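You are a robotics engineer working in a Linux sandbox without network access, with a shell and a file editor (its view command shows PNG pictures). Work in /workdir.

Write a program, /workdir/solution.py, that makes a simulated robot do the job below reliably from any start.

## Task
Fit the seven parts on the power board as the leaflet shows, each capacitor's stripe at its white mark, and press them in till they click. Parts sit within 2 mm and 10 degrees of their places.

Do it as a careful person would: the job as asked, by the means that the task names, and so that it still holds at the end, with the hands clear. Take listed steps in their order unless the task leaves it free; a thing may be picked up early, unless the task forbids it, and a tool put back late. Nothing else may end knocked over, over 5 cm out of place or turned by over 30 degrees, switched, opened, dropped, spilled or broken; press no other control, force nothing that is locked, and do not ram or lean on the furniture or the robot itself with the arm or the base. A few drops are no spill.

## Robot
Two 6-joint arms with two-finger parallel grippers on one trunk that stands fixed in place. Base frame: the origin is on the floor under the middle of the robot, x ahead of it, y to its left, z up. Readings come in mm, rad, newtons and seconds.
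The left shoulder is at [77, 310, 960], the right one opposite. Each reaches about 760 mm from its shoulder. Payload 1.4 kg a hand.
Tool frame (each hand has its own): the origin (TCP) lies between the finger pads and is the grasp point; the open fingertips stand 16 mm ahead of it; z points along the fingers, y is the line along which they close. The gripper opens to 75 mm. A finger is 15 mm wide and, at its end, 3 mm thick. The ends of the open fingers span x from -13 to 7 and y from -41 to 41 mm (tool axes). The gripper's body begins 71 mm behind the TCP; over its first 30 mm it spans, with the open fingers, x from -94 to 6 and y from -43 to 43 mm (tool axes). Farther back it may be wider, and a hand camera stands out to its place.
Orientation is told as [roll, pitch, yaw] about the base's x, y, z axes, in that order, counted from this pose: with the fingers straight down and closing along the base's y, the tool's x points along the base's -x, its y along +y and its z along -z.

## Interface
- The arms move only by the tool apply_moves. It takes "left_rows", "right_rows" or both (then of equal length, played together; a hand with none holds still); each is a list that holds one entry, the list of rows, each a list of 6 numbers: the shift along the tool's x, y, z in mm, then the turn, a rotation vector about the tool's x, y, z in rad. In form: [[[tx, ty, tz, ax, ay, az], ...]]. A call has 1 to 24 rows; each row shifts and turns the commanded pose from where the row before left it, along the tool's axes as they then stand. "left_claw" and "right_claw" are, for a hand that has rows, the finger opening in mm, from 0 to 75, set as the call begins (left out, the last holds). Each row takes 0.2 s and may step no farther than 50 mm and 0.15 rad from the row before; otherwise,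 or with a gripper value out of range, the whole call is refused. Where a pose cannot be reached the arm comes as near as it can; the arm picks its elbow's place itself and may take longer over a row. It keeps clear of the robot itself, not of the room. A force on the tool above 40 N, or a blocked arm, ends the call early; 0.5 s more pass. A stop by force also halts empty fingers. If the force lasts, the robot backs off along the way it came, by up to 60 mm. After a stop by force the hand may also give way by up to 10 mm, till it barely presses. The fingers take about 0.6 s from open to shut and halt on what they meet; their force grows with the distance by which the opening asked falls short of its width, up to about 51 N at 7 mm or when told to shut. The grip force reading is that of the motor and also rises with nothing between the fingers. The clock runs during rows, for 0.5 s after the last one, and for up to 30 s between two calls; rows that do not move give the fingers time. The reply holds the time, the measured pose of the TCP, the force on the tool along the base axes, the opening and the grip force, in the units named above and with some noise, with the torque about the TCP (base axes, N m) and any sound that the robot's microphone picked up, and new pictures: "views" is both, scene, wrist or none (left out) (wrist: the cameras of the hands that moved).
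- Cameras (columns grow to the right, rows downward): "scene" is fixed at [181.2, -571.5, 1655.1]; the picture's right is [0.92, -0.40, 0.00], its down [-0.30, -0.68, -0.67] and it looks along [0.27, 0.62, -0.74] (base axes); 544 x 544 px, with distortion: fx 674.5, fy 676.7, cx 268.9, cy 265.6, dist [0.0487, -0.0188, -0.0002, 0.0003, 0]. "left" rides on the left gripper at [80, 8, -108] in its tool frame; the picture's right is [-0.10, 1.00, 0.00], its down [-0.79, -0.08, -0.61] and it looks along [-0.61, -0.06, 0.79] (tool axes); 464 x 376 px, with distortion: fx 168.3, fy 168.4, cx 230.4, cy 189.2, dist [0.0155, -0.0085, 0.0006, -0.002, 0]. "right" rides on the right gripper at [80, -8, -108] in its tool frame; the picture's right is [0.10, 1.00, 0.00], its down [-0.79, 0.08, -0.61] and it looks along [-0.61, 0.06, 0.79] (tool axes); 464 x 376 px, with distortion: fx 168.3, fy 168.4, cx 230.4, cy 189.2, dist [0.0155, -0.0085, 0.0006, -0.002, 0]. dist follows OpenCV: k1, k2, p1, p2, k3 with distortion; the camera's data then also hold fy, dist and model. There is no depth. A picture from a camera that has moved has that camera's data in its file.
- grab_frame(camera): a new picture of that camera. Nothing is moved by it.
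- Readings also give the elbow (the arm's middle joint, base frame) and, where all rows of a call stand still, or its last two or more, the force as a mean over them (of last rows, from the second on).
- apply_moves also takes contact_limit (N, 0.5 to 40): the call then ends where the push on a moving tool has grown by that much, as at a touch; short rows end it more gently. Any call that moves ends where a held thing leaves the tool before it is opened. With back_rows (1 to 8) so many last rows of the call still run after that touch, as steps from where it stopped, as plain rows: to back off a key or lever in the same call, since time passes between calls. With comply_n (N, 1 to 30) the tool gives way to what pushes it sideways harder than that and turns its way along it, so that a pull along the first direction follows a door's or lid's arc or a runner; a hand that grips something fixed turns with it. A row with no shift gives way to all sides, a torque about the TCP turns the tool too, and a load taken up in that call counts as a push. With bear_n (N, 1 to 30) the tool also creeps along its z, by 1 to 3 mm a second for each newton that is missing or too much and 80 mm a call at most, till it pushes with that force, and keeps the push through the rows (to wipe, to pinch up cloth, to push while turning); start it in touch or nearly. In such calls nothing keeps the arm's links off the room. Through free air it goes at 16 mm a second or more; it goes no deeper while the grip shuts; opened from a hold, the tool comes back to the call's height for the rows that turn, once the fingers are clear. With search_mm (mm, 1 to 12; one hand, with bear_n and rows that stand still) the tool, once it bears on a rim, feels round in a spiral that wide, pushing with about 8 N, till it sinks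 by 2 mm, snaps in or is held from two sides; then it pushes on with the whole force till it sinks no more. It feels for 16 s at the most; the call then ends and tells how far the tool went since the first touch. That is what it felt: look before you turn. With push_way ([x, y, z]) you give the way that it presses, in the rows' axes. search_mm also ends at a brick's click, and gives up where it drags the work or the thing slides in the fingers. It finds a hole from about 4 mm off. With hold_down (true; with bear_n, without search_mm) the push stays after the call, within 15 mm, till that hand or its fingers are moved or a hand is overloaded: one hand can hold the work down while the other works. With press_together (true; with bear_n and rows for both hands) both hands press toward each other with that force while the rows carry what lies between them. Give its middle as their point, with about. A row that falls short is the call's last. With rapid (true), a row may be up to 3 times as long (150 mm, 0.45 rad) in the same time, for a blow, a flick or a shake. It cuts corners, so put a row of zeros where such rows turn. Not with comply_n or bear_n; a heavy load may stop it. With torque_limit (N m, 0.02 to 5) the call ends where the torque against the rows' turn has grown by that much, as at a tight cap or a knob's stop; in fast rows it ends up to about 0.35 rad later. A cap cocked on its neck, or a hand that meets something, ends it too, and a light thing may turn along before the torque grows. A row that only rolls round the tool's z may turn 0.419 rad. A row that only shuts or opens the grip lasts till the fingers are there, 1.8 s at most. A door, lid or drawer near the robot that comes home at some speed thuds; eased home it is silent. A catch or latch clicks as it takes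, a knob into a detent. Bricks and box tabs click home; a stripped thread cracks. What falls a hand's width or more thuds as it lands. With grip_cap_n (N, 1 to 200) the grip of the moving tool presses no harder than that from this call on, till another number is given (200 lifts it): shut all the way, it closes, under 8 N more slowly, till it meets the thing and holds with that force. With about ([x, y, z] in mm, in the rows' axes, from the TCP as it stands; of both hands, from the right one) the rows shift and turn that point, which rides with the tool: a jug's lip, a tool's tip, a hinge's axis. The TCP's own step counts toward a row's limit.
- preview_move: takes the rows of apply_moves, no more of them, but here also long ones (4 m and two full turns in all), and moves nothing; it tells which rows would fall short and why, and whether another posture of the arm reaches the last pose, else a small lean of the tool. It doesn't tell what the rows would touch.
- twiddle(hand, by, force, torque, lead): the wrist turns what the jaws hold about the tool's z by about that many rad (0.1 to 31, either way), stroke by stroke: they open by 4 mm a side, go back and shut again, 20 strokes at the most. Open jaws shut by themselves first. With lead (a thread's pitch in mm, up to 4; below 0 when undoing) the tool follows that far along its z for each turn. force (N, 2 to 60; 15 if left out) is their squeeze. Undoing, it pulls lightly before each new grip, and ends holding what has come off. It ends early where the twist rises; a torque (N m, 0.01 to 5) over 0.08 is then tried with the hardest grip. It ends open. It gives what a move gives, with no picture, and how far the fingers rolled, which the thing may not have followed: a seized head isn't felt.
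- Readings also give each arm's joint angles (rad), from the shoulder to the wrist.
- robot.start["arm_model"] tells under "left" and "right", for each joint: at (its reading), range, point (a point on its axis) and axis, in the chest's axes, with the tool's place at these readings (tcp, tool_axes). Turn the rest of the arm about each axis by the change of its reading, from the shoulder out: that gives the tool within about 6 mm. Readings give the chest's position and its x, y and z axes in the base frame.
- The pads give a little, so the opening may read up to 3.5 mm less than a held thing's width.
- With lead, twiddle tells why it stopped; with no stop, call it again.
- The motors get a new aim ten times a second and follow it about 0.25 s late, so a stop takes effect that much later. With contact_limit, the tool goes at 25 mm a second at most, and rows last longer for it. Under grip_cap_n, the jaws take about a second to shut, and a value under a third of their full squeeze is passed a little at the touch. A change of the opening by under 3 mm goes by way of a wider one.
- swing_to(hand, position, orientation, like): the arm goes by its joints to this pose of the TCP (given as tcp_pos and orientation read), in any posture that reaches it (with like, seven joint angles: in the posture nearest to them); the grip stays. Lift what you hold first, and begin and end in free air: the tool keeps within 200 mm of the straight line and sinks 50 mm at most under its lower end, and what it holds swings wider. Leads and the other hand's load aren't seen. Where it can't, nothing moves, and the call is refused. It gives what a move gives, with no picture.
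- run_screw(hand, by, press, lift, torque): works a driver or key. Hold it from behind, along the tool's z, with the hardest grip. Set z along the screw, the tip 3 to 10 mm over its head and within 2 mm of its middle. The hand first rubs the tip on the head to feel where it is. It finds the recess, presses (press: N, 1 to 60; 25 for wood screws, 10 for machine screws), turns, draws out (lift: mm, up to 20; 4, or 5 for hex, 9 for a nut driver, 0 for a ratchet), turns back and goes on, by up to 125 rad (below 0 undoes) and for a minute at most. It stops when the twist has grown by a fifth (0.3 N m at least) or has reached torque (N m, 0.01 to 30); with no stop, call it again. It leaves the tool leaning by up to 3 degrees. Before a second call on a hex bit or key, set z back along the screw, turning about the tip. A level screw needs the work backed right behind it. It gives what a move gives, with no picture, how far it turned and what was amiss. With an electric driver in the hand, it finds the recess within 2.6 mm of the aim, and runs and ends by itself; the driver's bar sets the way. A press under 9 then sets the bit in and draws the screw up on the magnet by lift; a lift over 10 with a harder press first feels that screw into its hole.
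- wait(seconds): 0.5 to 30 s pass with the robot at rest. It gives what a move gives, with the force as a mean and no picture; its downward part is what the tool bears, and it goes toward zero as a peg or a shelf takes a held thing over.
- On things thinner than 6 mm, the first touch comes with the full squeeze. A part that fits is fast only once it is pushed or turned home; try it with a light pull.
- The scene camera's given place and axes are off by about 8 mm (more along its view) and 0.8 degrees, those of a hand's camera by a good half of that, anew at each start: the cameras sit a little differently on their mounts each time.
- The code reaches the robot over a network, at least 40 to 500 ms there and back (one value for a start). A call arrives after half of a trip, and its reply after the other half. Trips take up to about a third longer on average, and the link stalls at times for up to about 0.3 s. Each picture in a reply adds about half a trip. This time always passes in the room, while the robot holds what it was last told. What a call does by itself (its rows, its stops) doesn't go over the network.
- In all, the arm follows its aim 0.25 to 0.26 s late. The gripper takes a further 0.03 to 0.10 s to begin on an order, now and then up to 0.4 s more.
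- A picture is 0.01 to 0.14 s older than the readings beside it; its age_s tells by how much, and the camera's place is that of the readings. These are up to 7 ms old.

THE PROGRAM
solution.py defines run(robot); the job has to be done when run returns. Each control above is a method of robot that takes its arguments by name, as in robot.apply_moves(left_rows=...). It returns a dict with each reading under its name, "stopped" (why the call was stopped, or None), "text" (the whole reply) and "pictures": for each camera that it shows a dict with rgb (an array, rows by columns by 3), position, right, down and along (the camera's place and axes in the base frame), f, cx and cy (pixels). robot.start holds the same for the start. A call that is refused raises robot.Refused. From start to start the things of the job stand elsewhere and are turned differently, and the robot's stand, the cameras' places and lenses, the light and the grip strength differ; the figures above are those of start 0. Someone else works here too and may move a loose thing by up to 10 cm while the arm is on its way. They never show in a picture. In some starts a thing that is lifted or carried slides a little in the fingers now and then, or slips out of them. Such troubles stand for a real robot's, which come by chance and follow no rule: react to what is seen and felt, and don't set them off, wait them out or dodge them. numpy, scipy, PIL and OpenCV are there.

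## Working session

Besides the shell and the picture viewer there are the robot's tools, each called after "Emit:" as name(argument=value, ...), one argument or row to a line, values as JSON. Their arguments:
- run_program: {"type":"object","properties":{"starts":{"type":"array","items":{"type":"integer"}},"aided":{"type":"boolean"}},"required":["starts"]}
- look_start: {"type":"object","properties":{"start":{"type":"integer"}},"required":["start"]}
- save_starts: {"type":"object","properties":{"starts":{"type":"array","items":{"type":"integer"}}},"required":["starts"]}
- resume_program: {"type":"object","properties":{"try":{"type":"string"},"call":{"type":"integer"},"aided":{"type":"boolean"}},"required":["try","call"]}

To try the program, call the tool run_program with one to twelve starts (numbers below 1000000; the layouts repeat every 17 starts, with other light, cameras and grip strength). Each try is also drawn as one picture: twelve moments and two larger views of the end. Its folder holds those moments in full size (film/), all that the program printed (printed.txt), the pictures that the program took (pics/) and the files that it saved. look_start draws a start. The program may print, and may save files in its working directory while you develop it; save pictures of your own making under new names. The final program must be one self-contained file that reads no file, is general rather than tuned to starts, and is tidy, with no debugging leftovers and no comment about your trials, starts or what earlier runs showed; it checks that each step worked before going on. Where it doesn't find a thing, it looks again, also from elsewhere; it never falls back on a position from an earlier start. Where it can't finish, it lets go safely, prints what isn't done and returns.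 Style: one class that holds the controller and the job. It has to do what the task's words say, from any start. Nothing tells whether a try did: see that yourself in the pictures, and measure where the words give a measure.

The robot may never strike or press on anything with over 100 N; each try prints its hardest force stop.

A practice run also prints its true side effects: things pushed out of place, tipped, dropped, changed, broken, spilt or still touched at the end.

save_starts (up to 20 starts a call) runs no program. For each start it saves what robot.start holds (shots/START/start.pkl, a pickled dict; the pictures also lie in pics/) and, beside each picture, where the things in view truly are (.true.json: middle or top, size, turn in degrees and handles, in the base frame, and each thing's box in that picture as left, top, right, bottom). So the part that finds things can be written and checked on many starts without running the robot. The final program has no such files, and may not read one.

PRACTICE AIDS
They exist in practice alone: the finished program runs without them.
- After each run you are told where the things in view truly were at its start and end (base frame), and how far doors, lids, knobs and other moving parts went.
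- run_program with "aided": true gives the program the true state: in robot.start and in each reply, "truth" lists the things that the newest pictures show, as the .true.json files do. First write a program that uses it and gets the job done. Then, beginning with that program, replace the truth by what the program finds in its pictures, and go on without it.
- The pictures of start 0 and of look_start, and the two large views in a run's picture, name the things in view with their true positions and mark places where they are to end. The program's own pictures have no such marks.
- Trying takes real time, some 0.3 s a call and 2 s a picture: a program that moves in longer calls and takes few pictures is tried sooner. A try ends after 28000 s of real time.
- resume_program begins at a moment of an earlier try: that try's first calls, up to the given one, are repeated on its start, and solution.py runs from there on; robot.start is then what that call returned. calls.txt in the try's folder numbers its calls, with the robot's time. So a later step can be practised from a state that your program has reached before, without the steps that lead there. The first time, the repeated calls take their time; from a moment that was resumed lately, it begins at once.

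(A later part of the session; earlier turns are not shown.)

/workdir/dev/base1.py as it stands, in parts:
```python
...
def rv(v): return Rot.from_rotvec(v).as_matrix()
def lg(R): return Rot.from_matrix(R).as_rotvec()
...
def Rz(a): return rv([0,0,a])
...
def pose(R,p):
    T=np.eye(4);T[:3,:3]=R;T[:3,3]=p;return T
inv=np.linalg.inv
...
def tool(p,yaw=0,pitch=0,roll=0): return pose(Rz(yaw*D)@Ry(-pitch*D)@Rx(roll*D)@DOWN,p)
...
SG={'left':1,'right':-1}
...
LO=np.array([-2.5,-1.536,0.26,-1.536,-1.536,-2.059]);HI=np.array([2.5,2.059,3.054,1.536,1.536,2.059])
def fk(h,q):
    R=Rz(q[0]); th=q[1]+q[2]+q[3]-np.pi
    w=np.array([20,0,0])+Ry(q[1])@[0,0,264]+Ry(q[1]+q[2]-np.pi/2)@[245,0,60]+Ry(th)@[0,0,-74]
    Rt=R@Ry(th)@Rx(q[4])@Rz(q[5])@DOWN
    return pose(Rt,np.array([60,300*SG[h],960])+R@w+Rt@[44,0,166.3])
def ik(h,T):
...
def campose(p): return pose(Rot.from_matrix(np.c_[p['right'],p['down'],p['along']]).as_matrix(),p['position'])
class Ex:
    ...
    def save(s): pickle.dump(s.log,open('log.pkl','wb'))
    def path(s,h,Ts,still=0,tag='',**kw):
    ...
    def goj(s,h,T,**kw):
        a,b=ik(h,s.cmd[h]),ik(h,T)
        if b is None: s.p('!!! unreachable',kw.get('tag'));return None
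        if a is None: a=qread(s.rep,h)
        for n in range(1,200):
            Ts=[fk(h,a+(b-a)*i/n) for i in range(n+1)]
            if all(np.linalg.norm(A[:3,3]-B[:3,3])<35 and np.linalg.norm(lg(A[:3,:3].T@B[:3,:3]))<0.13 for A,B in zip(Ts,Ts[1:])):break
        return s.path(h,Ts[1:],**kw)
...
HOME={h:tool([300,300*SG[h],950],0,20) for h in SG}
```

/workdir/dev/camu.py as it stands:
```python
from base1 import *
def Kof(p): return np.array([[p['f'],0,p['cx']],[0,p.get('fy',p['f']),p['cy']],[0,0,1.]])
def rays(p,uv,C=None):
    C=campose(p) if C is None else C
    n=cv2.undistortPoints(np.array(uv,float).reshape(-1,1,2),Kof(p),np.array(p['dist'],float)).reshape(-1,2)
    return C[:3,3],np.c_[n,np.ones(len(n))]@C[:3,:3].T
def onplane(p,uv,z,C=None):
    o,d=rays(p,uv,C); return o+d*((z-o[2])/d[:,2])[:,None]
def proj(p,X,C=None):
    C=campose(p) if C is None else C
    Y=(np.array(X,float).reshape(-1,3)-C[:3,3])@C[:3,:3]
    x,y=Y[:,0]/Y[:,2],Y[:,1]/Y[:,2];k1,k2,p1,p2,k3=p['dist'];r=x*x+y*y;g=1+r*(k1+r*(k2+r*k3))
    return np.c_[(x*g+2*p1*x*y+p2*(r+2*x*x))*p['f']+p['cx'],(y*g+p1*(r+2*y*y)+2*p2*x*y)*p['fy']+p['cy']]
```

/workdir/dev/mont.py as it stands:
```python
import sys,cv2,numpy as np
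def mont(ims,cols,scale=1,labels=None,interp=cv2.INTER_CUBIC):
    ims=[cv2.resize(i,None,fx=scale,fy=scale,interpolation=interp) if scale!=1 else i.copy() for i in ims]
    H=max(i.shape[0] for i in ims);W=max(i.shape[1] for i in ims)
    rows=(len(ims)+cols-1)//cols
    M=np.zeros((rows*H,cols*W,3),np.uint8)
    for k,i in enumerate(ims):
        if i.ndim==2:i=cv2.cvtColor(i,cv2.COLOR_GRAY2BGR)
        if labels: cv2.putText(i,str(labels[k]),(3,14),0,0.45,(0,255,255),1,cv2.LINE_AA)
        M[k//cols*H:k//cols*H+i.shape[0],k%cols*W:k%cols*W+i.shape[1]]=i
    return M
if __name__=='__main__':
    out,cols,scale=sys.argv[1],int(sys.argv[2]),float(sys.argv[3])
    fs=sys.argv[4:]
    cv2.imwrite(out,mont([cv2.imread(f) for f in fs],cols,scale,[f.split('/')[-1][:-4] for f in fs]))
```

View /workdir/pics/a.png

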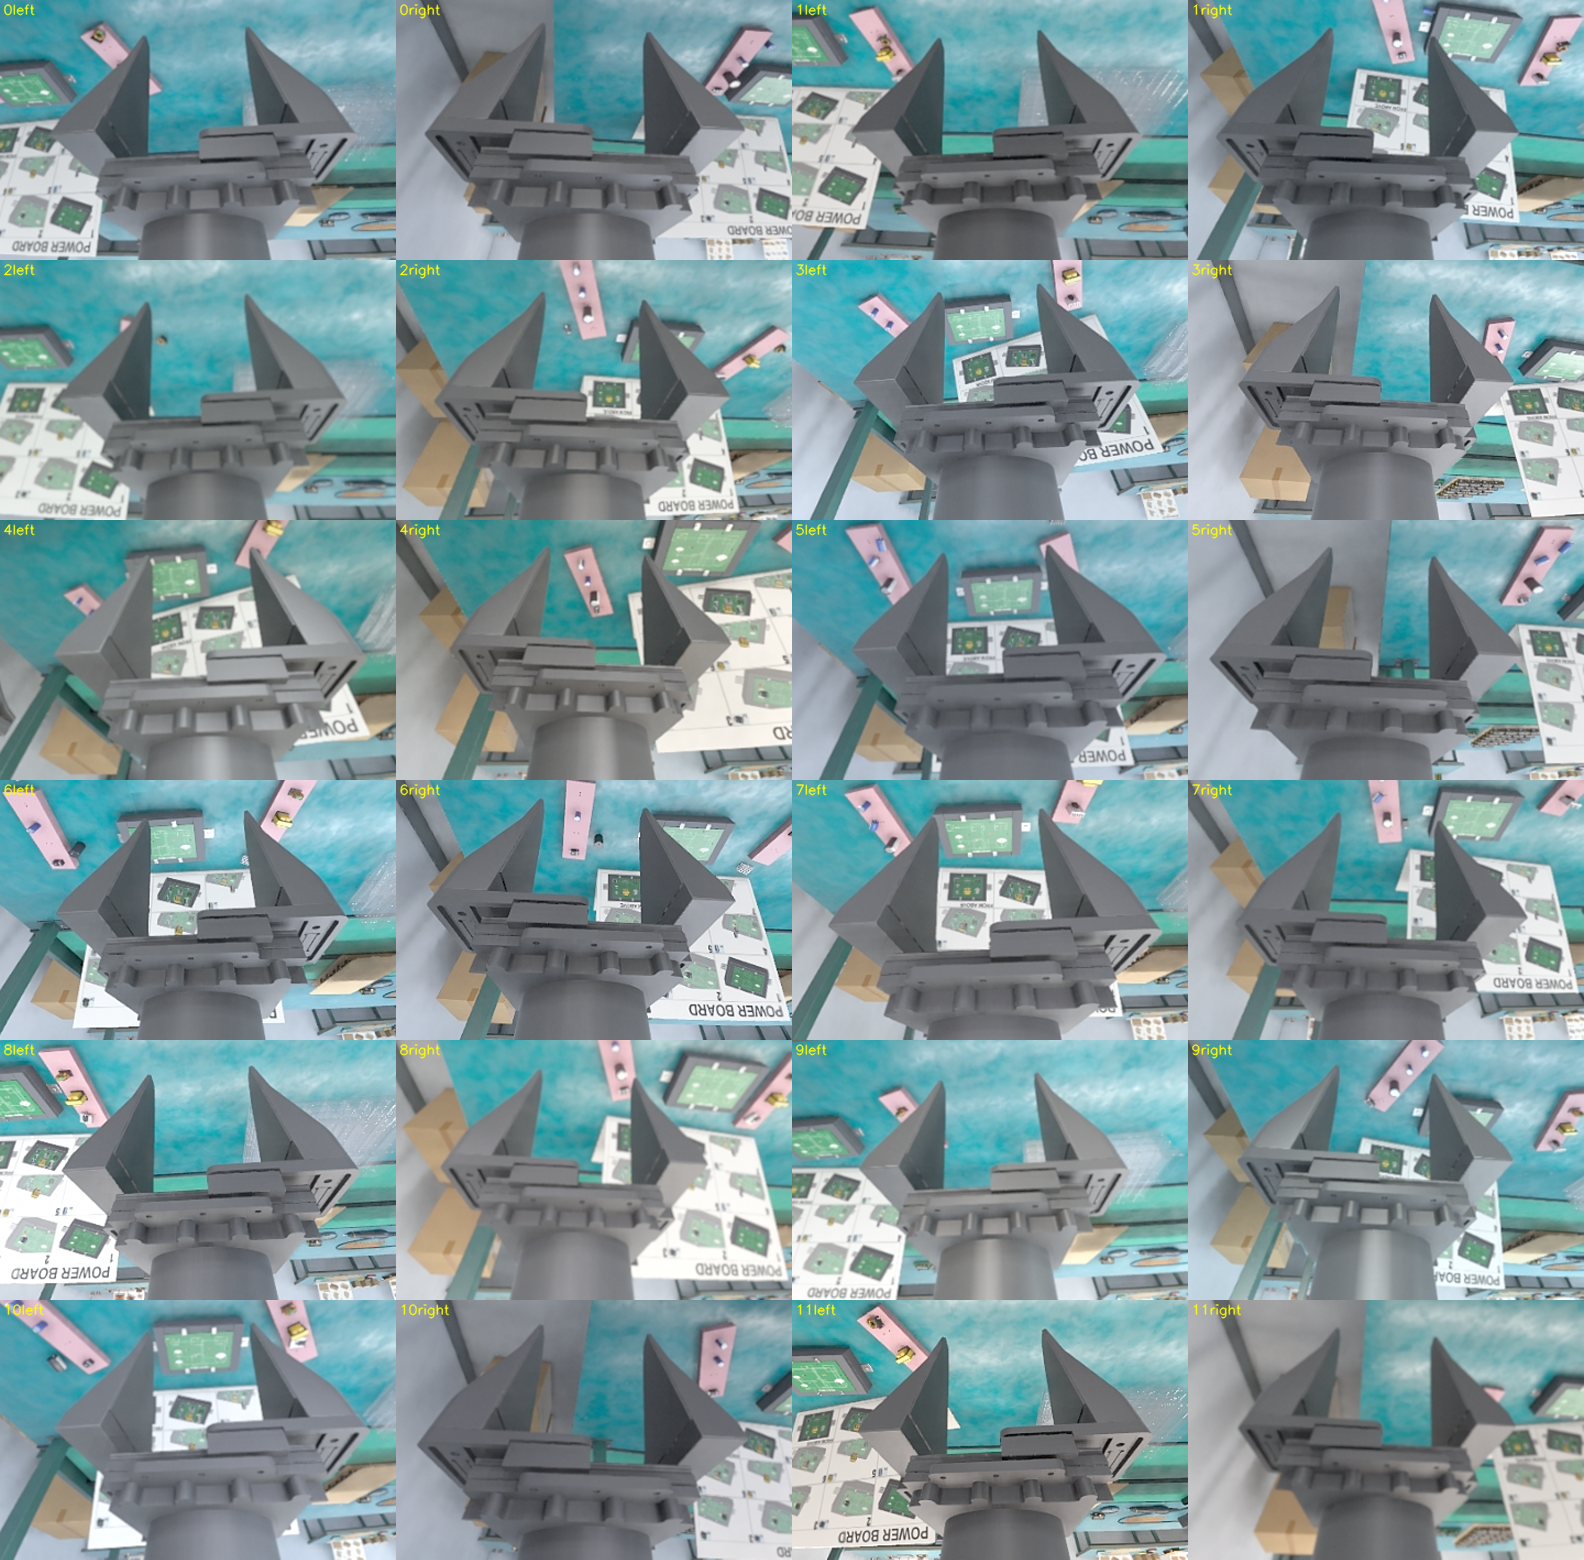

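```bash
cd /workdir; cat > dev/t5.py <<'E'
import sys; sys.path.insert(0,'dev')
from camu import *
from mont import mont
L=pickle.load(open('runs/005_start8/log.pkl','rb'))
V=[(h,r) for r in L if r['tag']=='board' for h in r['pictures']]
ims=[]
for h,r in V:
    p=r['pictures'][h]
    xs,ys=np.meshgrid(np.arange(510,340,-.5),np.arange(110,-110,-.5),indexing='ij')
    X=np.c_[xs.ravel(),ys.ravel(),np.full(xs.size,790)]
    uv=proj(p,X).reshape(*xs.shape,2).astype(np.float32)
    C=campose(p);uv[(((X-C[:3,3])@C[:3,2])<0.45*np.linalg.norm(X-C[:3,3],axis=1)).reshape(xs.shape)]=-9
    ims.append(cv2.remap(p['rgb'][:,:,::-1],uv[...,0],uv[...,1],cv2.INTER_CUBIC))
cv2.imwrite('pics/a.png',mont(ims[:3]+ims[9:12],3,1.3,[0,1,2,9,10,11]))
E
python3 dev/t5.py
```

```text
(no output)
```

View /workdir/pics/a.png

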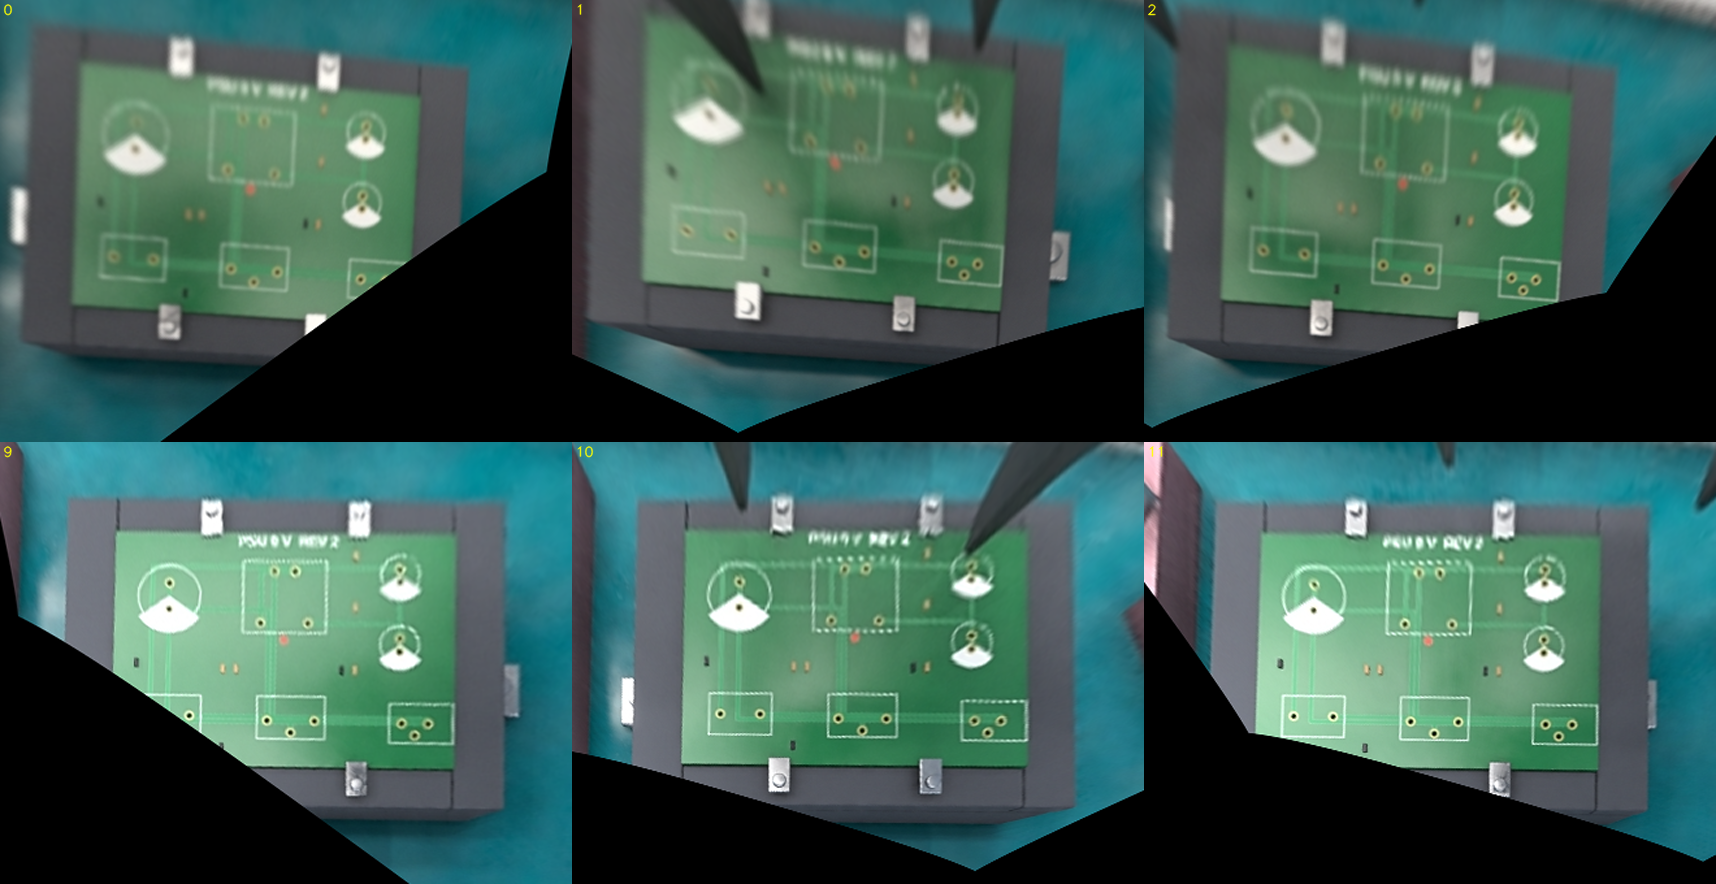

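```bash
cd /workdir; cat > dev/bfit.py <<'E'
from camu import *
RES=8
def drawboard(P):
    W,H=140*RES,100*RES
    im=np.zeros((H*2,W*2),np.uint8)
    def px(u,v): return (int(round(((u+70)*RES*2-.5)*16)),int(round(((50-v)*RES*2-.5)*16)))
    def poly(pts,c): cv2.fillPoly(im,[np.array([px(*p) for p in pts],np.int32)],c,8,4)
    def arc(u,v,r,a0=0,a1=360): a=np.radians(np.linspace(a0,a1,60)); return list(zip(u+r*np.cos(a),v+r*np.sin(a)))
    def rect(u,v,w,h,c): poly([(u-w/2,v-h/2),(u+w/2,v-h/2),(u+w/2,v+h/2),(u-w/2,v+h/2)],c)
    t=P['line']
    for u,v,w,h in P['rects']: rect(u,v,w+t,h+t,255);rect(u,v,w-t,h-t,0)
    for u,v,r,R,a,v0 in P['caps']:
        poly(arc(u,v,r+t/2),255);poly(arc(u,v,r-t/2),0);poly([(u,v+v0)]+arc(u,v,R,-90-a,-90+a),255)
    for u,v in P['holes']: poly(arc(u,v,P['pad']),170);poly(arc(u,v,P['hole']),0)
    for u,v,r in P['dots']: poly(arc(u,v,r),190)
    for u,v,w,h,c in P['smd']: rect(u,v,w,h,c)
    return cv2.resize(im,(W,H),interpolation=cv2.INTER_AREA).astype(np.float32)/255
_grid={}
def raygrid(p,ss):
    k=(p['f'],p['cx'],ss)
    if k not in _grid:
        h,w=p['rgb'].shape[:2]
        u,v=np.meshgrid((np.arange(w*ss)+.5)/ss-.5,(np.arange(h*ss)+.5)/ss-.5)
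        _grid[k]=cv2.undistortPointsIter(np.dstack([u,v]).reshape(-1,1,2),Kof(p),np.array(p['dist'],float),None,None,(3,20,1e-6)).reshape(h*ss,w*ss,2).astype(np.float32)
    return _grid[k]
def G(a,s): return cv2.GaussianBlur(a,(0,0),s)
def align(p,C,tex,sig=(3,2,1.2,.7,.7),psf=0.8,ss=3,half=(64,44),fs=1):
    """C: camera in board frame"""
    g=raygrid(p,ss)/fs;g1=raygrid(p,1)/fs;I=p['rgb'][:,:,0].astype(np.float32)/255
    dark=cv2.dilate(((p['rgb'][:,:,1].astype(int)-p['rgb'][:,:,2]<12)&(p['rgb'][:,:,1]<90)).astype(np.uint8),np.ones((1,1)))
    dark=cv2.dilate(cv2.morphologyEx(dark,cv2.MORPH_OPEN,np.ones((5,5))),np.ones((7,7)))>0
    def hit(g,C):
        R=C[:3,:3].astype(np.float32)
        d=[g[...,0]*R[i,0]+g[...,1]*R[i,1]+R[i,2] for i in range(3)]
        t=np.float32(-C[2,3])/np.minimum(d[2],-1e-3)
        return t*d[0]+np.float32(C[0,3]),t*d[1]+np.float32(C[1,3]),t
    for s in sig:
      for it in range(3):
        u,v,t=hit(g1,C);m=(abs(u)<half[0])&(abs(v)<half[1])&~dark
        m[:2]=m[-2:]=False
        ys,xs=np.nonzero(m);y0,y1,x0,x1=ys.min(),ys.max()+1,xs.min(),xs.max()+1
        U,V,_=hit(g[y0*ss:y1*ss,x0*ss:x1*ss],C)
        T=cv2.remap(tex,(U+70)*RES-.5,(50-V)*RES-.5,cv2.INTER_LINEAR)
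        T=G(cv2.resize(T,(x1-x0,y1-y0),interpolation=cv2.INTER_AREA),psf)
        M=cv2.erode(m.astype(np.uint8),np.ones((3,3)))[y0:y1,x0:x1].astype(np.float32)
        def bp(a): return G(a*M,s)/(G(M,s)+1e-6)-G(a*M,2*s+2)/(G(M,2*s+2)+1e-6)
        x,y,z=g1[y0:y1,x0:x1,0],g1[y0:y1,x0:x1,1],t[y0:y1,x0:x1]
        gy,gx=np.gradient(T);gx=gx*p['f']*fs;gy=gy*p['f']*fs
        J=[gx/z,gy/z,-(gx*x+gy*y)/z,-gx*x*y-gy*(1+y*y),gx*(1+x*x)+gy*x*y,-gx*y+gy*x]
        k=M>0;J=np.stack([bp(j.astype(np.float32))[k] for j in J],1);a=bp(T)[k];b=bp(I[y0:y1,x0:x1])[k]
        gain=a@b/(a@a);r=b-gain*a;w=1/np.sqrt(1+(r/(0.12*gain))**2)
        A=J*gain*w[:,None];dx=np.linalg.solve(A.T@A+1e-6*np.eye(6),A.T@(r*w))
        C=C@pose(rv(dx[3:]),dx[:3])
    return C,a@b/np.sqrt((a@a)*(b@b))
P0=dict(line=.6,pad=2.1,hole=1.1,rects=[(0,20.5,32,28),(-44,-25,24,16),(2.5,-25.5,26,17),(52.5,-27.6,24.5,15.5)],
 caps=[(-44,21,12,14.5,55,0),(44,29,7.5,10,55,0),(44,2.5,7.5,10,55,0)],
 holes=[(-44,26),(-44,16),(-4,30.5),(4,30.5),(-9,11),(9,11),(44,31.5),(44,26.5),(44,5),(44,0),(-51.5,-25),(-36.5,-25),(-6.5,-27),(11.5,-27),(2.5,-31.3),(45,-27.6),(55,-27.6),(50,-32)],
 dots=[(0,4.2,2)],smd=[])
E
cat > dev/t6.py <<'E'
import sys; sys.path.insert(0,'dev')
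from bfit import *
from mont import mont
L=pickle.load(open('runs/005_start8/log.pkl','rb'))
V=[(h,r) for r in L if r['tag']=='board' for h in r['pictures']]
tex=G(drawboard(P0),1.0)
def ortho(p,C,res,hu=70,hv=50,z=0):
    us,vs=np.meshgrid(np.arange(-hu,hu,1/res)+.5/res,np.arange(hv,-hv,-1/res)-.5/res)
    X=np.c_[us.ravel(),vs.ravel(),np.full(us.size,z)]
    uv=proj(p,X,C).reshape(*us.shape,2).astype(np.float32)
    d=X-C[:3,3];n=np.linalg.norm(d,axis=1)
    uv[((d@C[:3,2])<0.45*n).reshape(us.shape)]=-9
    w=(C[2,3]/n**3/((d@C[:3,2])/n)**3).reshape(us.shape)*((uv[...,0]>2)&(uv[...,0]<461)&(uv[...,1]>2))
    return cv2.remap(p['rgb'][:,:,::-1],uv[...,0],uv[...,1],cv2.INTER_CUBIC),w
out=[];acc=0;ws=0
for h,r in V:
    p=r['pictures'][h]
    B=pose(Rz(-90*D),[431,0,790]) if h=='left' else pose(Rz(-94*D),[437,15,790])
    C0=inv(B)@campose(p)
    o,_=ortho(p,C0,1,100,80);o=o[:,:,2].astype(np.float32);o=G(o,1)-G(o,4)
    t=cv2.resize(tex,(140,100),interpolation=cv2.INTER_AREA);t=G(t,1)-G(t,4)
    s=cv2.matchTemplate(np.clip(o,-15,30),t,cv2.TM_CCOEFF_NORMED);iy,ix=np.unravel_index(s.argmax(),s.shape)
    C0[:2,3]-=[ix-30,30-iy]
    C,q=align(p,C0,tex,sig=(5,3,2,1.2,.7,.7))
    X=campose(p)@inv(C)
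    print(h,ix-30,30-iy,round(q,2),X[:3,3],np.degrees(lg(X[:3,:3]@Rz(90*D))),C[:3,3])
    out.append((h,r,C,q))
    if q>.6 and h=='left':
        o,w=ortho(p,C,10,90,66);w=w**3*(cv2.erode(o[:,:,1],np.ones((3,3)))>25);acc=acc+o*w[...,None];ws=ws+w
pickle.dump(out,open('dev/b8.pkl','wb'))
o=(acc/(ws[...,None]+1e-30)).astype(np.uint8);cv2.imwrite('pics/ortho.png',o)
for u in range(-90,90,10):
  for v in range(-60,70,10): cv2.drawMarker(o,(int((u+90)*10),int((66-v)*10)),(255,0,255),0,7)
cv2.imwrite('pics/a.png',o)
E
python3 dev/t6.py
```

```text
right 1 -4 0.9 [434.35  14.07 788.31] [ 3.07 -3.06 -2.46] [ 10.87 -79.16 145.73]
right 7 5 0.88 [439.67   7.53 793.12] [ 3.25 -2.36 -2.7 ] [ 39.89 -89.92  89.47]
right 4 -2 0.88 [434.93  10.61 790.37] [ 3.68 -2.15 -2.19] [-10.85 -87.36  95.76]
right 5 6 0.81 [440.07   8.91 793.25] [ 3.29 -2.64 -2.52] [ 38.03 -50.62  81.06]
right 0 -1 0.85 [434.7   13.34 790.26] [ 3.8  -2.22 -1.74] [-14.75 -46.38  88.56]
right -2 -3 0.84 [432.47  15.51 793.27] [ 2.39 -1.19 -2.83] [ 85.94 -25.93  81.06]
right -3 -4 0.86 [432.28  17.01 792.22] [ 2.01 -0.38 -2.36] [86.15 20.93 89.45]
right -4 -9 0.78 [428.08  18.07 791.26] [ 2.86 -1.45 -2.49] [ 39.81 -22.64  85.93]
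right -5 -10 0.79 [429.16  18.04 791.76] [ 2.53 -0.45 -2.14] [38.3  21.24 88.68]
left -1 -1 0.85 [429.59   0.84 790.66] [-0.04  0.05 -0.21] [  0.75 -84.5  138.07]
left -1 0 0.86 [430.11   1.42 790.82] [-0.19  0.35 -0.09] [-32.16 -86.08  85.86]
left -1 -1 0.82 [429.3    0.75 790.35] [-0.25  0.28 -0.44] [ 19.49 -83.3   92.26]
left -1 0 0.79 [428.96   2.11 792.02] [ 0.15 -0.04 -0.11] [-33.1  -45.27  74.72]
left -1 -1 0.74 [428.95   0.85 791.98] [-0.36  1.2  -0.55] [ 25.82 -45.79  84.81]
left 1 2 0.8 [432.57   0.49 791.38] [ 0.13  1.16 -0.3 ] [-74.8  -37.25  78.11]
left 0 1 0.77 [432.76   1.28 791.13] [-0.12  0.96 -0.21] [-72.1   14.49  89.57]
left 1 1 0.79 [432.1   -0.19 791.5 ] [ 0.05  0.32 -0.34] [-24.98 -30.16  90.41]
left 0 2 0.81 [433.74   1.94 792.67] [ 0.13  0.13 -0.46] [-23.39  15.48  89.11]/workdir/dev/t6.py:10: RuntimeWarning: overflow encountered in cast
  uv=proj(p,X,C).reshape(*us.shape,2).astype(np.float32)
```

View /workdir/pics/a.png

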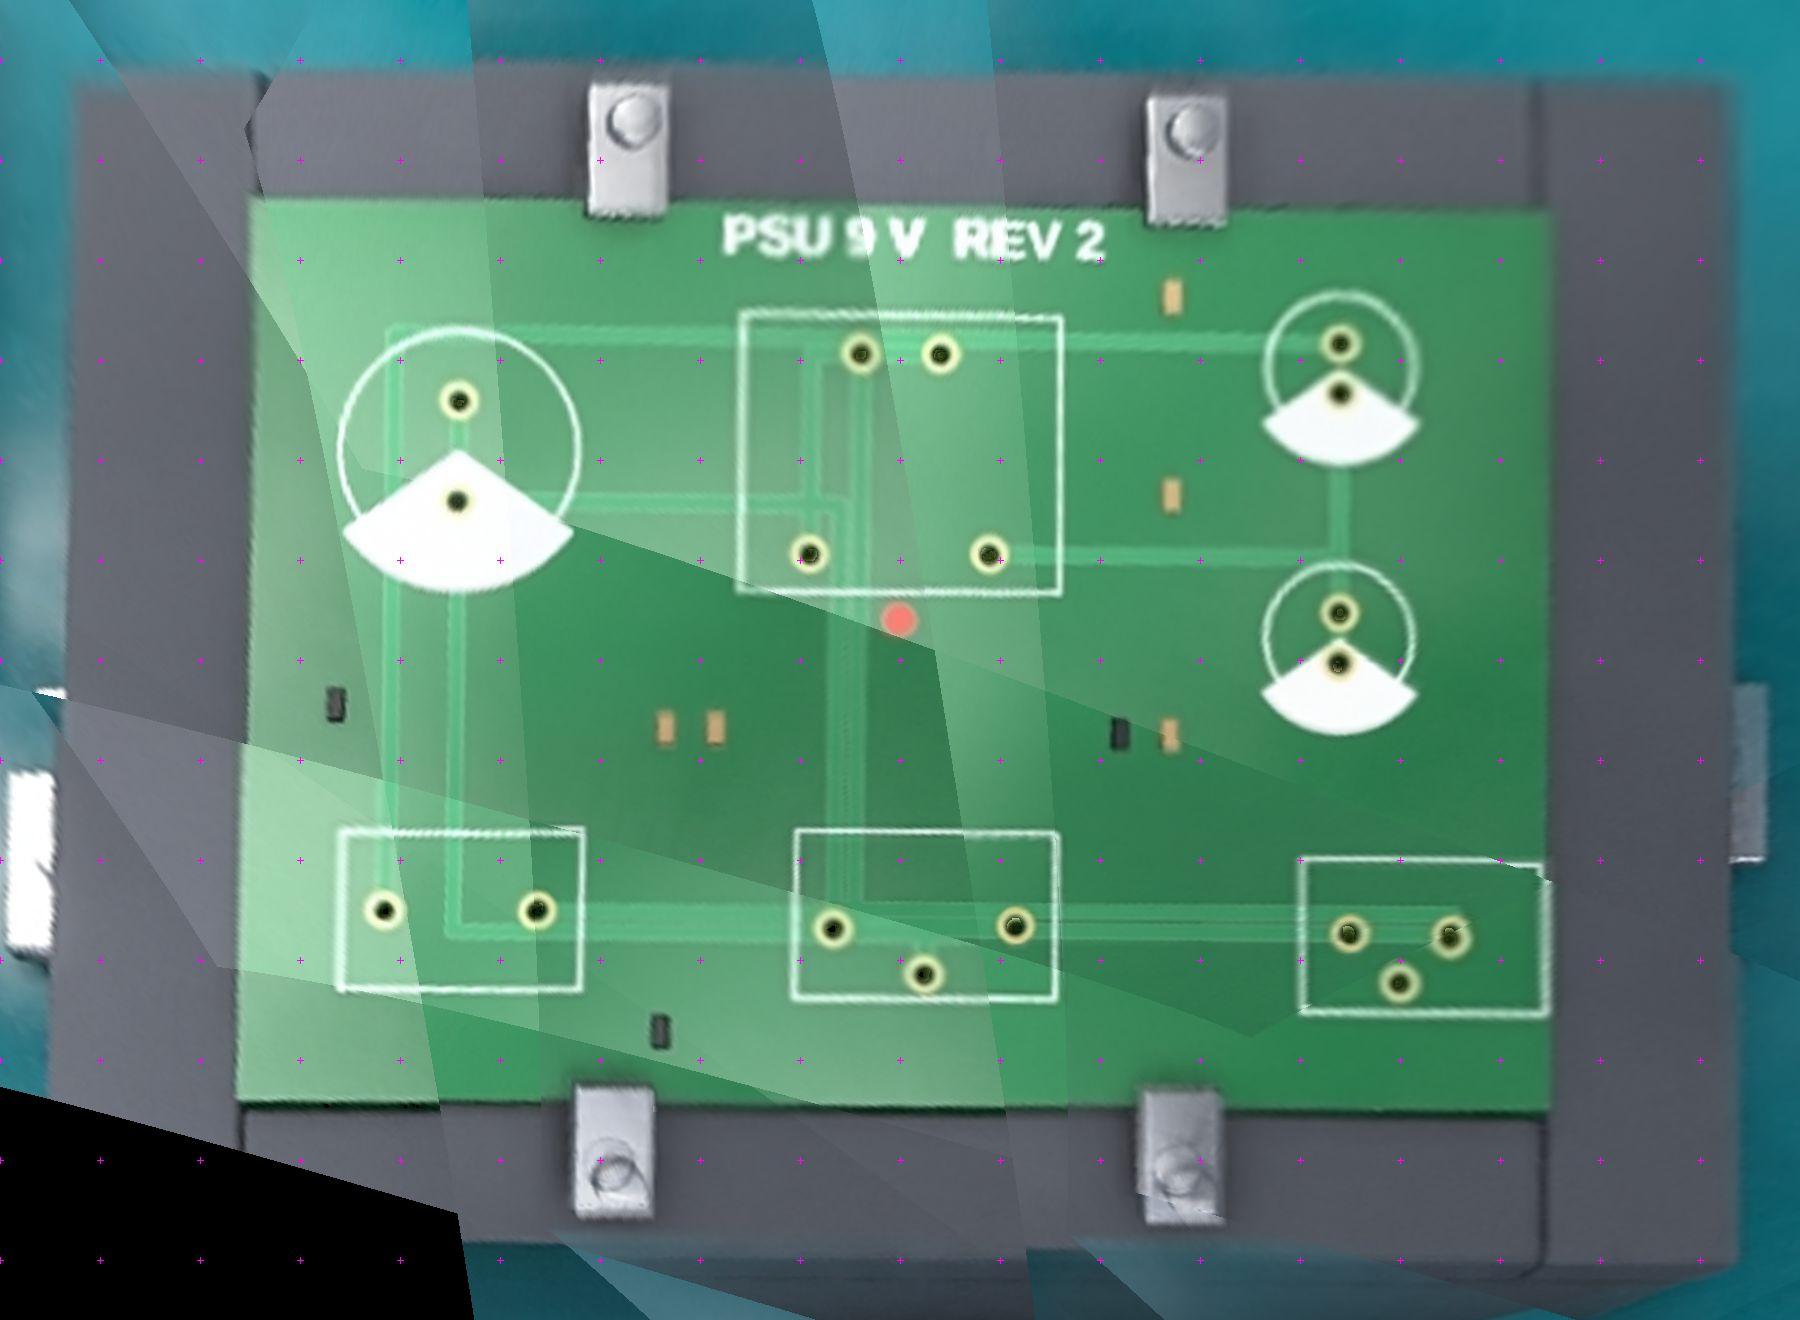

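```bash
cd /workdir; python3 - <<'E'
import cv2,numpy as np
np.set_printoptions(precision=2,suppress=True)
H=cv2.getPerspectiveTransform(np.float32([(250,198),(1550,210),(1550,1110),(237,1102)]),np.float32([(-65,45),(65,45),(65,-45),(-65,-45)]))
F=dict(large=[(459,401),(457,501),(458,592),(345,533),(339,450),(580,450)],tr=[(861,354),(940,354),(809,554),(989,554),(742,313),(1060,594),(899,620)],s1=[(1340,344),(1340,394),(1340,465),(1263,424),(1266,366),(1340,293)],s2=[(1339,612),(1339,663)],ch=[(384,910),(537,910),(341,830),(581,990)],hs=[(833,929),(1015,926),(924,974),(796,831),(1056,999)],jack=[(1349,933),(1450,937),(1399,983),(1303,859),(1545,1014)],smd=[(336,705),(666,728),(715,728),(1120,734),(1171,734),(1172,495),(1173,297),(660,1031)],clamp=[(590,85),(668,215),(1148,97),(1226,224),(575,1088),(654,1217)],holder=[(75,75),(1735,82),(1740,1260),(48,1085)],text=[(725,218),(1104,259)])
for k,v in F.items(): print(k,cv2.perspectiveTransform(np.float32(v)[None],H)[0].round(2).tolist().__repr__().replace('0000','').__class__([ (round(float(a),1),round(float(b),1)) for a,b in cv2.perspectiveTransform(np.float32(v)[None],H)[0]]))
E
```

```text
large [(-43.9, 24.8), (-44.0, 14.8), (-43.8, 5.7), (-55.1, 11.5), (-55.8, 19.8), (-31.8, 20.0)]
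tr [(-3.9, 29.9), (4.0, 29.9), (-9.0, 9.8), (9.0, 9.9), (-15.8, 33.9), (16.1, 6.0), (0.1, 3.3)]
s1 [(44.0, 31.3), (44.0, 26.3), (44.0, 19.1), (36.3, 23.2), (36.5, 29.0), (43.9, 36.4)]
s2 [(43.9, 4.4), (43.9, -0.7)]
ch [(-50.7, -25.9), (-35.6, -25.8), (-55.1, -18.0), (-31.2, -33.7)]
hs [(-6.3, -27.5), (11.8, -27.1), (2.8, -31.9), (-10.0, -17.8), (15.9, -34.3)]
jack [(45.0, -27.6), (55.0, -27.9), (50.0, -32.5), (40.4, -20.3), (64.5, -35.5)]
smd [(-55.8, -5.6), (-23.0, -7.7), (-18.2, -7.6), (22.1, -7.9), (27.2, -7.9), (27.2, 16.0), (27.2, 35.9), (-23.3, -37.7)]
clamp [(-31.2, 56.7), (-23.3, 43.7), (24.6, 56.0), (32.5, 43.3), (-31.7, -43.4), (-23.7, -56.1)]
holder [(-82.6, 57.2), (83.6, 58.1), (83.9, -59.7), (-83.6, -43.4)]
text [(-17.6, 43.4), (20.3, 39.6)]
```

```bash
cd /workdir; cat >> dev/bfit.py <<'E'
P0=dict(line=.6,pad=2.0,hole=1.1,rects=[(0,20,32,28),(-43,-26,24,16),(3,-26,26,17),(52.5,-28,24,15)],
 caps=[(-44,20,12,14.2,55,0),(44,29,7.5,9.7,55,0),(44,2,7.5,9.7,55,0)],
 holes=[(-44,25),(-44,15),(-4,30),(4,30),(-9,10),(9,10),(44,31.5),(44,26.5),(44,4.5),(44,-.5),(-50.5,-26),(-35.5,-26),(-6,-27.3),(12,-27.3),(3,-32),(45,-28),(55,-28),(50,-32.7)],
 dots=[(0,3.4,1.8)],smd=[(-23,-8,1.6,3.2,170),(-18,-8,1.6,3.2,170),(27,-8,1.6,3.2,170),(27,16,1.6,3.2,170),(27,36,1.6,3.2,170)])
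def ortho(p,C,res,hu=70,hv=50,z=0):
    us,vs=np.meshgrid(np.arange(-hu,hu,1/res)+.5/res,np.arange(hv,-hv,-1/res)-.5/res)
    X=np.c_[us.ravel(),vs.ravel(),np.full(us.size,z)]
    uv=np.clip(proj(p,X,C),-99,999).reshape(*us.shape,2).astype(np.float32)
    d=X-C[:3,3];n=np.linalg.norm(d,axis=1)
    uv[((d@C[:3,2])<0.45*n).reshape(us.shape)]=-9
    w=(C[2,3]/n**3/((d@C[:3,2])/n)**3).reshape(us.shape)*((uv[...,0]>2)&(uv[...,0]<461)&(uv[...,1]>2))
    return cv2.remap(p['rgb'][:,:,::-1],uv[...,0],uv[...,1],cv2.INTER_CUBIC),w
E
cat > dev/t7.py <<'E'
import sys; sys.path.insert(0,'dev')
from bfit import *
V=pickle.load(open('dev/b8.pkl','rb'))
tex=G(drawboard(P0),1.0);acc=0;ws=0;out=[];res={}
for h,r,C,q in V:
    p=r['pictures'][h]
    C,q=align(p,C,tex,sig=(2,1.2,.7,.7),half=(64,38))
    qs=[align(p,C,tex,sig=(1,.7,.7),fs=fs,half=(64,38))[1] for fs in(.97,.985,1,1.015,1.03)]
    c=np.polyfit([-3,-1.5,0,1.5,3],qs,2)
    X=campose(p)@inv(C)
    print(h,round(q,3),'fs%',round(-c[1]/2/c[0],2),X[:3,3],np.degrees(lg(X[:3,:3]@Rz(90*D))))
    out.append((h,r,C,q))
    o,w=ortho(p,C,10,90,66);w=w**2*(cv2.erode(o[:,:,1],np.ones((3,3)))>15)
    o=o[:,:,2].astype(np.float32);o=o-G(o,25)
    acc=acc+o*w;ws=ws+w
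pickle.dump(out,open('dev/b8b.pkl','wb'))
o=acc/(ws+1e-30);o=o.astype(np.float32)
t=cv2.resize(drawboard(P0),(1400,1000),interpolation=cv2.INTER_AREA);t=G(np.pad(t,((160,160),(200,200))),4);t=t-G(t,25)
def off(u,v,ru,rv_):
    x,y=int((u+90)*10),int((66-v)*10);ru=int(ru*10);rv_=int(rv_*10)
    s=cv2.matchTemplate(o[y-rv_-8:y+rv_+8,x-ru-8:x+ru+8],t[y-rv_:y+rv_,x-ru:x+ru],cv2.TM_CCOEFF_NORMED);iy,ix=np.unravel_index(s.argmax(),s.shape)
    return (round(u+(ix-8)/10,2),round(v-(iy-8)/10,2))
print([tuple(map(float,off(u,v,2.4,2.4))) for u,v in P0['holes']+[d[:2] for d in P0['dots']+P0['smd']]])
for u,v,w,h in P0['rects']: print([tuple(map(float,off(u+a*w/2,v+b*h/2,2.5,2.5))) for a in(-1,1) for b in(-1,1)])
for u,v,r,R,a,_ in P0['caps']: print(off(u,v-R,3,1.5),off(u,v+r,3,1.5),off(u-r,v+1,1.5,2),off(u+r,v+1,1.5,2))
E
python3 dev/t7.py | sed 's/np.float64//g'
```

```text
right 0.957 fs% 0.56 [434.56  14.24 788.97] [ 2.93 -1.61 -2.89]
right 0.944 fs% 1.14 [439.69   7.49 793.63] [ 3.18 -1.68 -3.12]
right 0.947 fs% 0.74 [435.13  10.94 790.81] [ 3.47 -1.5  -2.75]
right 0.867 fs% 1.0 [440.48   8.92 793.61] [ 3.28 -1.95 -2.95]
right 0.928 fs% 0.22 [434.98  13.64 790.76] [ 3.78 -1.48 -2.42]
right 0.905 fs% 0.14 [432.88  15.51 793.5 ] [ 2.82 -0.62 -2.85]
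right 0.937 fs% 0.43 [432.68  17.23 792.1 ] [ 2.43 -0.45 -2.69]
right 0.832 fs% 1.24 [428.72  18.05 791.69] [ 2.77 -0.55 -2.69]
right 0.872 fs% 0.48 [429.76  18.35 791.57] [ 2.82  0.02 -2.54]
left 0.894 fs% -0.7 [429.7    1.11 791.49] [-0.38  0.96 -0.89]
left 0.923 fs% 0.99 [430.29   1.93 791.25] [-0.45  0.78 -0.77]
left 0.863 fs% 0.54 [429.38   0.88 790.95] [-0.41  0.93 -0.99]
left 0.826 fs% 0.28 [429.93   2.36 791.9 ] [-0.25  0.3  -0.71]
left 0.876 fs% 0.59 [429.52   0.92 792.08] [-0.21  1.49 -0.98]
left 0.882 fs% 0.71 [433.1    0.71 791.31] [-0.33  0.58 -0.99]
left 0.897 fs% -0.97 [433.29   1.77 791.37] [-0.23  0.57 -0.93]
left 0.886 fs% -0.06 [432.84   0.05 791.49] [-0.32  0.77 -1.05]
left 0.93 fs% 0.42 [434.32   1.62 791.48] [-0.81  0.48 -0.91]
[(-44.1, 25.0), (-44.1, 14.9), (-4.1, 30.0), (4.0, 30.0), (-9.0, 9.9), (9.1, 10.0), (44.0, 31.5), (44.0, 26.6), (44.1, 4.5), (44.0, -0.5), (-50.6, -26.0), (-35.5, -26.0), (-6.0, -27.5), (12.1, -27.5), (3.0, -32.0), (45.1, -28.0), (55.1, -28.0), (50.1, -32.5), (0.0, 3.5), (-23.0, -7.8), (-18.1, -7.8), (27.2, -7.9), (27.1, 16.2), (27.1, 36.2)]
[(-15.8, 6.3), (-15.8, 33.9), (16.0, 6.2), (15.9, 33.9)]
[(-54.9, -33.8), (-54.9, -18.2), (-31.1, -33.8), (-31.2, -18.1)]
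[(-9.8, -34.5), (-9.8, -18.2), (16.0, -34.4), (16.0, -18.2)]
[(40.4, -35.5), (40.4, -20.5), (64.4, -35.4), (64.4, -20.7)]
((-44.0), (5.9)) ((-44.2), (31.9)) ((-55.9), (21.5)) ((-32.2), (21.3))
((44.1), (19.3)) ((44.1), (36.4)) ((36.7), (30.0)) ((51.3), (30.1))
((44.0), (-7.7)) ((44.0), (9.3)) ((36.7), (2.9)) ((51.3), (3.0))
```

```bash
cd /workdir; python3 - <<'E'
s=open('dev/bfit.py').read()
s=s.replace("rects=[(0,20,32,28),(-43,-26,24,16),(3,-26,26,17),(52.5,-28,24,15)]","rects=[(0,20,31.7,27.7),(-43,-26,23.7,15.7),(3,-26.3,25.7,16.3),(52.4,-28,24,14.8)]")
s=s.replace("(-44,20,12,14.2,55,0),(44,29,7.5,9.7,55,0),(44,2,7.5,9.7,55,0)","(-44,20,11.85,14.1,55,0),(44,29,7.35,9.7,55,0),(44,2,7.35,9.7,55,0)")
s=s.replace("(-6,-27.3),(12,-27.3),(3,-32),(45,-28),(55,-28),(50,-32.7)","(-6,-27.5),(12,-27.5),(3,-32),(45,-28),(55,-28),(50,-32.5)").replace("(0,3.4,1.8)","(0,3.5,1.8)")
open('dev/bfit.py','w').write(s)
E
cat > dev/p2.py <<'E'
PTS=np.array([(0,45,16),(0,-45,16),(-94,75,-50),(-94,-75,-50),(7,75,-50),(7,-75,-50),(100,25,-95),(100,-25,-95),(80,0,-85),(-80,40,-160),(-80,-40,-160),(-10,40,-160),(-10,-40,-160),(-44,0,-240)],float)
def safe(T):
    X=PTS@T[:3,:3].T+T[:3,3]
    return X[:,2].min()>830 and (X[:,0]-0.45*(X[:,2]-760)).max()<515 and X[:,0].min()>200
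def plan(h,n,seed):
    g=np.random.default_rng(seed);P=[];s=-SG[h];prev=ik(h,HOME[h])
    while len(P)<n:
        T=tool([g.uniform(330,520),g.uniform(-150,150),g.uniform(835,960)],s*g.uniform(-50,130),g.uniform(-15,55),g.uniform(-35,35))
        q=ik(h,T)
        if q is None or (q<LO+.06).any() or (q>HI-.06).any() or not safe(T): continue
        c=T[:3,:3]@[80,0,-108]+T[:3,3];d=T[:3,:3].T@(np.array([430,0,791])-c);r=np.linalg.norm(d);d/=r
        if not(85<r<190 and -0.42<d[0]<0.0 and abs(d[1])<0.45 and c[2]-791>0.6*r): continue
        if not all(safe(fk(h,prev+(q-prev)*t)) for t in np.linspace(0,1,15)): continue
        if len(P)==n-1 and not all(safe(fk(h,ik(h,HOME[h])*(1-t)+q*t)) for t in np.linspace(0,1,15)): continue
        P.append(q);prev=q
    return P
def run(robot):
    e=Ex(robot)
    for h in SG: e.goj(h,HOME[h],tag='home',views='wrist')
    for h in SG:
        for i,q in enumerate(plan(h,16,1)):
            e.goj(h,fk(h,q),still=2,tag='board',views='wrist',claw=[75,50,30,75,15,0][i%6])
            if i%4==0:
                for sg in (1,-1):
                    e.path(h,[fk(h,q+sg*0.025*np.array([1,1,-1,1,1,1])*t) for t in (.5,1,1,.5,0)],still=2,tag='board',views='wrist')
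        e.goj(h,HOME[h],tag='home')
    e.save()
E
cat dev/base1.py dev/p2.py > solution.py; time python3 - <<'E'
import sys; sys.path.insert(0,'/workdir')
from solution import *
print(np.array(plan('right',16,1)))
E
```

```text
Still running in the background as job /tmp/bash_jobs.1000/8118a025ba9e (pid 1447).
```

Emit:
run_program(
  starts=[8,25,42,59],
  aided=true,
)

```text
start 8: the simulator could not run this start; take another

start 25: the simulator could not run this start; take another

start 42: the simulator could not run this start; take another

start 59: the simulator could not run this start; take another
```

```bash
cd /workdir; ls -l --time-style=full-iso runs/*/log.pkl runs/*/solution.py | cut -c30-
```

```text
5987 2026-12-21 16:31:44.788832805 +0000 runs/003_start0/log.pkl
2712 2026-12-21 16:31:19.966774918 +0000 runs/003_start0/solution.py
5354 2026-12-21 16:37:58.748845693 +0000 runs/004_start16/log.pkl
4826 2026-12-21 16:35:55.643831297 +0000 runs/004_start16/solution.py
5097 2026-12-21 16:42:36.556855268 +0000 runs/005_start8/log.pkl
6002 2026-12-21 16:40:42.516509245 +0000 runs/005_start8/solution.py
6022 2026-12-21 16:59:14.051361155 +0000 runs/006_start25/solution.py
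6022 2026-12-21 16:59:14.121317057 +0000 runs/006_start42/solution.py
6022 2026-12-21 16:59:13.569644226 +0000 runs/006_start59/solution.py
6022 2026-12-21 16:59:14.044124102 +0000 runs/006_start8/solution.py
```

```bash
kill -- -$(cat /tmp/bash_jobs.1000/8118a025ba9e/pid); sleep 1; ps aux | grep -i python | head; cd /workdir
cat >> dev/base1.py <<'E'
def watchdog(seconds):
    import threading,os
    t=threading.Timer(seconds,lambda: os._exit(3)); t.daemon=True; t.start()
E
python3 - <<'E'
s=open('dev/p2.py').read()
s=s.replace("    while len(P)<n:\n","    for trial in range(20000):\n        if len(P)==n: break\n").replace("def run(robot):\n","def run(robot):\n    watchdog(900)\n")
s=s.replace("""        T=tool([g.uniform(330,520),g.uniform(-150,150),g.uniform(835,960)],s*g.uniform(-50,130),g.uniform(-15,55),g.uniform(-35,35))
""","""        T=tool([0,0,0],s*g.uniform(-50,130),g.uniform(-15,45),g.uniform(-35,35))
        d=np.array([g.uniform(-.42,0),g.uniform(-.45,.45),1]);d*=g.uniform(90,190)/np.linalg.norm(d)
        T[:3,3]=np.array([430,0,791])-T[:3,:3]@(d+[80,0,-108])
""").replace("X[:,0].min()>200","X[:,0].min()>120")
open('dev/p2.py','w').write(s)
E
cat dev/base1.py dev/p2.py > solution.py; time timeout 60 python3 - <<'E'
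import sys; sys.path.insert(0,'/workdir')
from solution import *
print(safe(HOME['right']),safe(HOME['left']))
print(np.array(plan('right',16,1)),len(plan('left',16,1)))
E
```

```text
agent     1452 39.6  0.0      0     0 ?        Z    Dec21 189:39 [python3.13] <defunct>
agent     1652  0.0  0.0   4320  2728 ?        S    00:46   0:00 grep -i python
True True
[[ 0.48  0.8   1.22  0.91  0.22 -0.73]
 [ 0.58  0.71  1.33  1.16  0.5   1.59]
 [ 0.75  0.64  1.43  0.58 -0.42 -0.98]
 [ 0.67  0.59  1.54  0.59  0.21  0.39]
 [ 0.8   0.72  1.36  0.88 -0.73 -1.35]
 [ 0.87  0.68  1.39  0.57 -0.47  0.25]
 [ 0.61  0.57  1.49  0.49  0.23  0.56]
 [ 0.71  0.82  1.12  0.84  0.02  0.94]
 [ 0.78  0.55  1.63  0.58 -0.71 -0.72]
 [ 0.63  0.62  1.47  0.78  0.45  1.2 ]
 [ 0.61  0.39  1.91 -0.03  0.24 -0.35]
 [ 0.65  0.72  1.31  0.83 -0.24 -0.8 ]
 [ 0.51  0.54  1.68  0.24  0.39 -0.02]
 [ 0.71  0.63  1.44  0.52 -0.23 -0.73]
 [ 0.56  0.44  1.79  0.59 -0.22 -1.34]
 [ 0.75  0.64  1.54  0.5  -0.43  0.08]] 16
real	0m1.819s
user	0m1.205s
sys	0m0.216s
```

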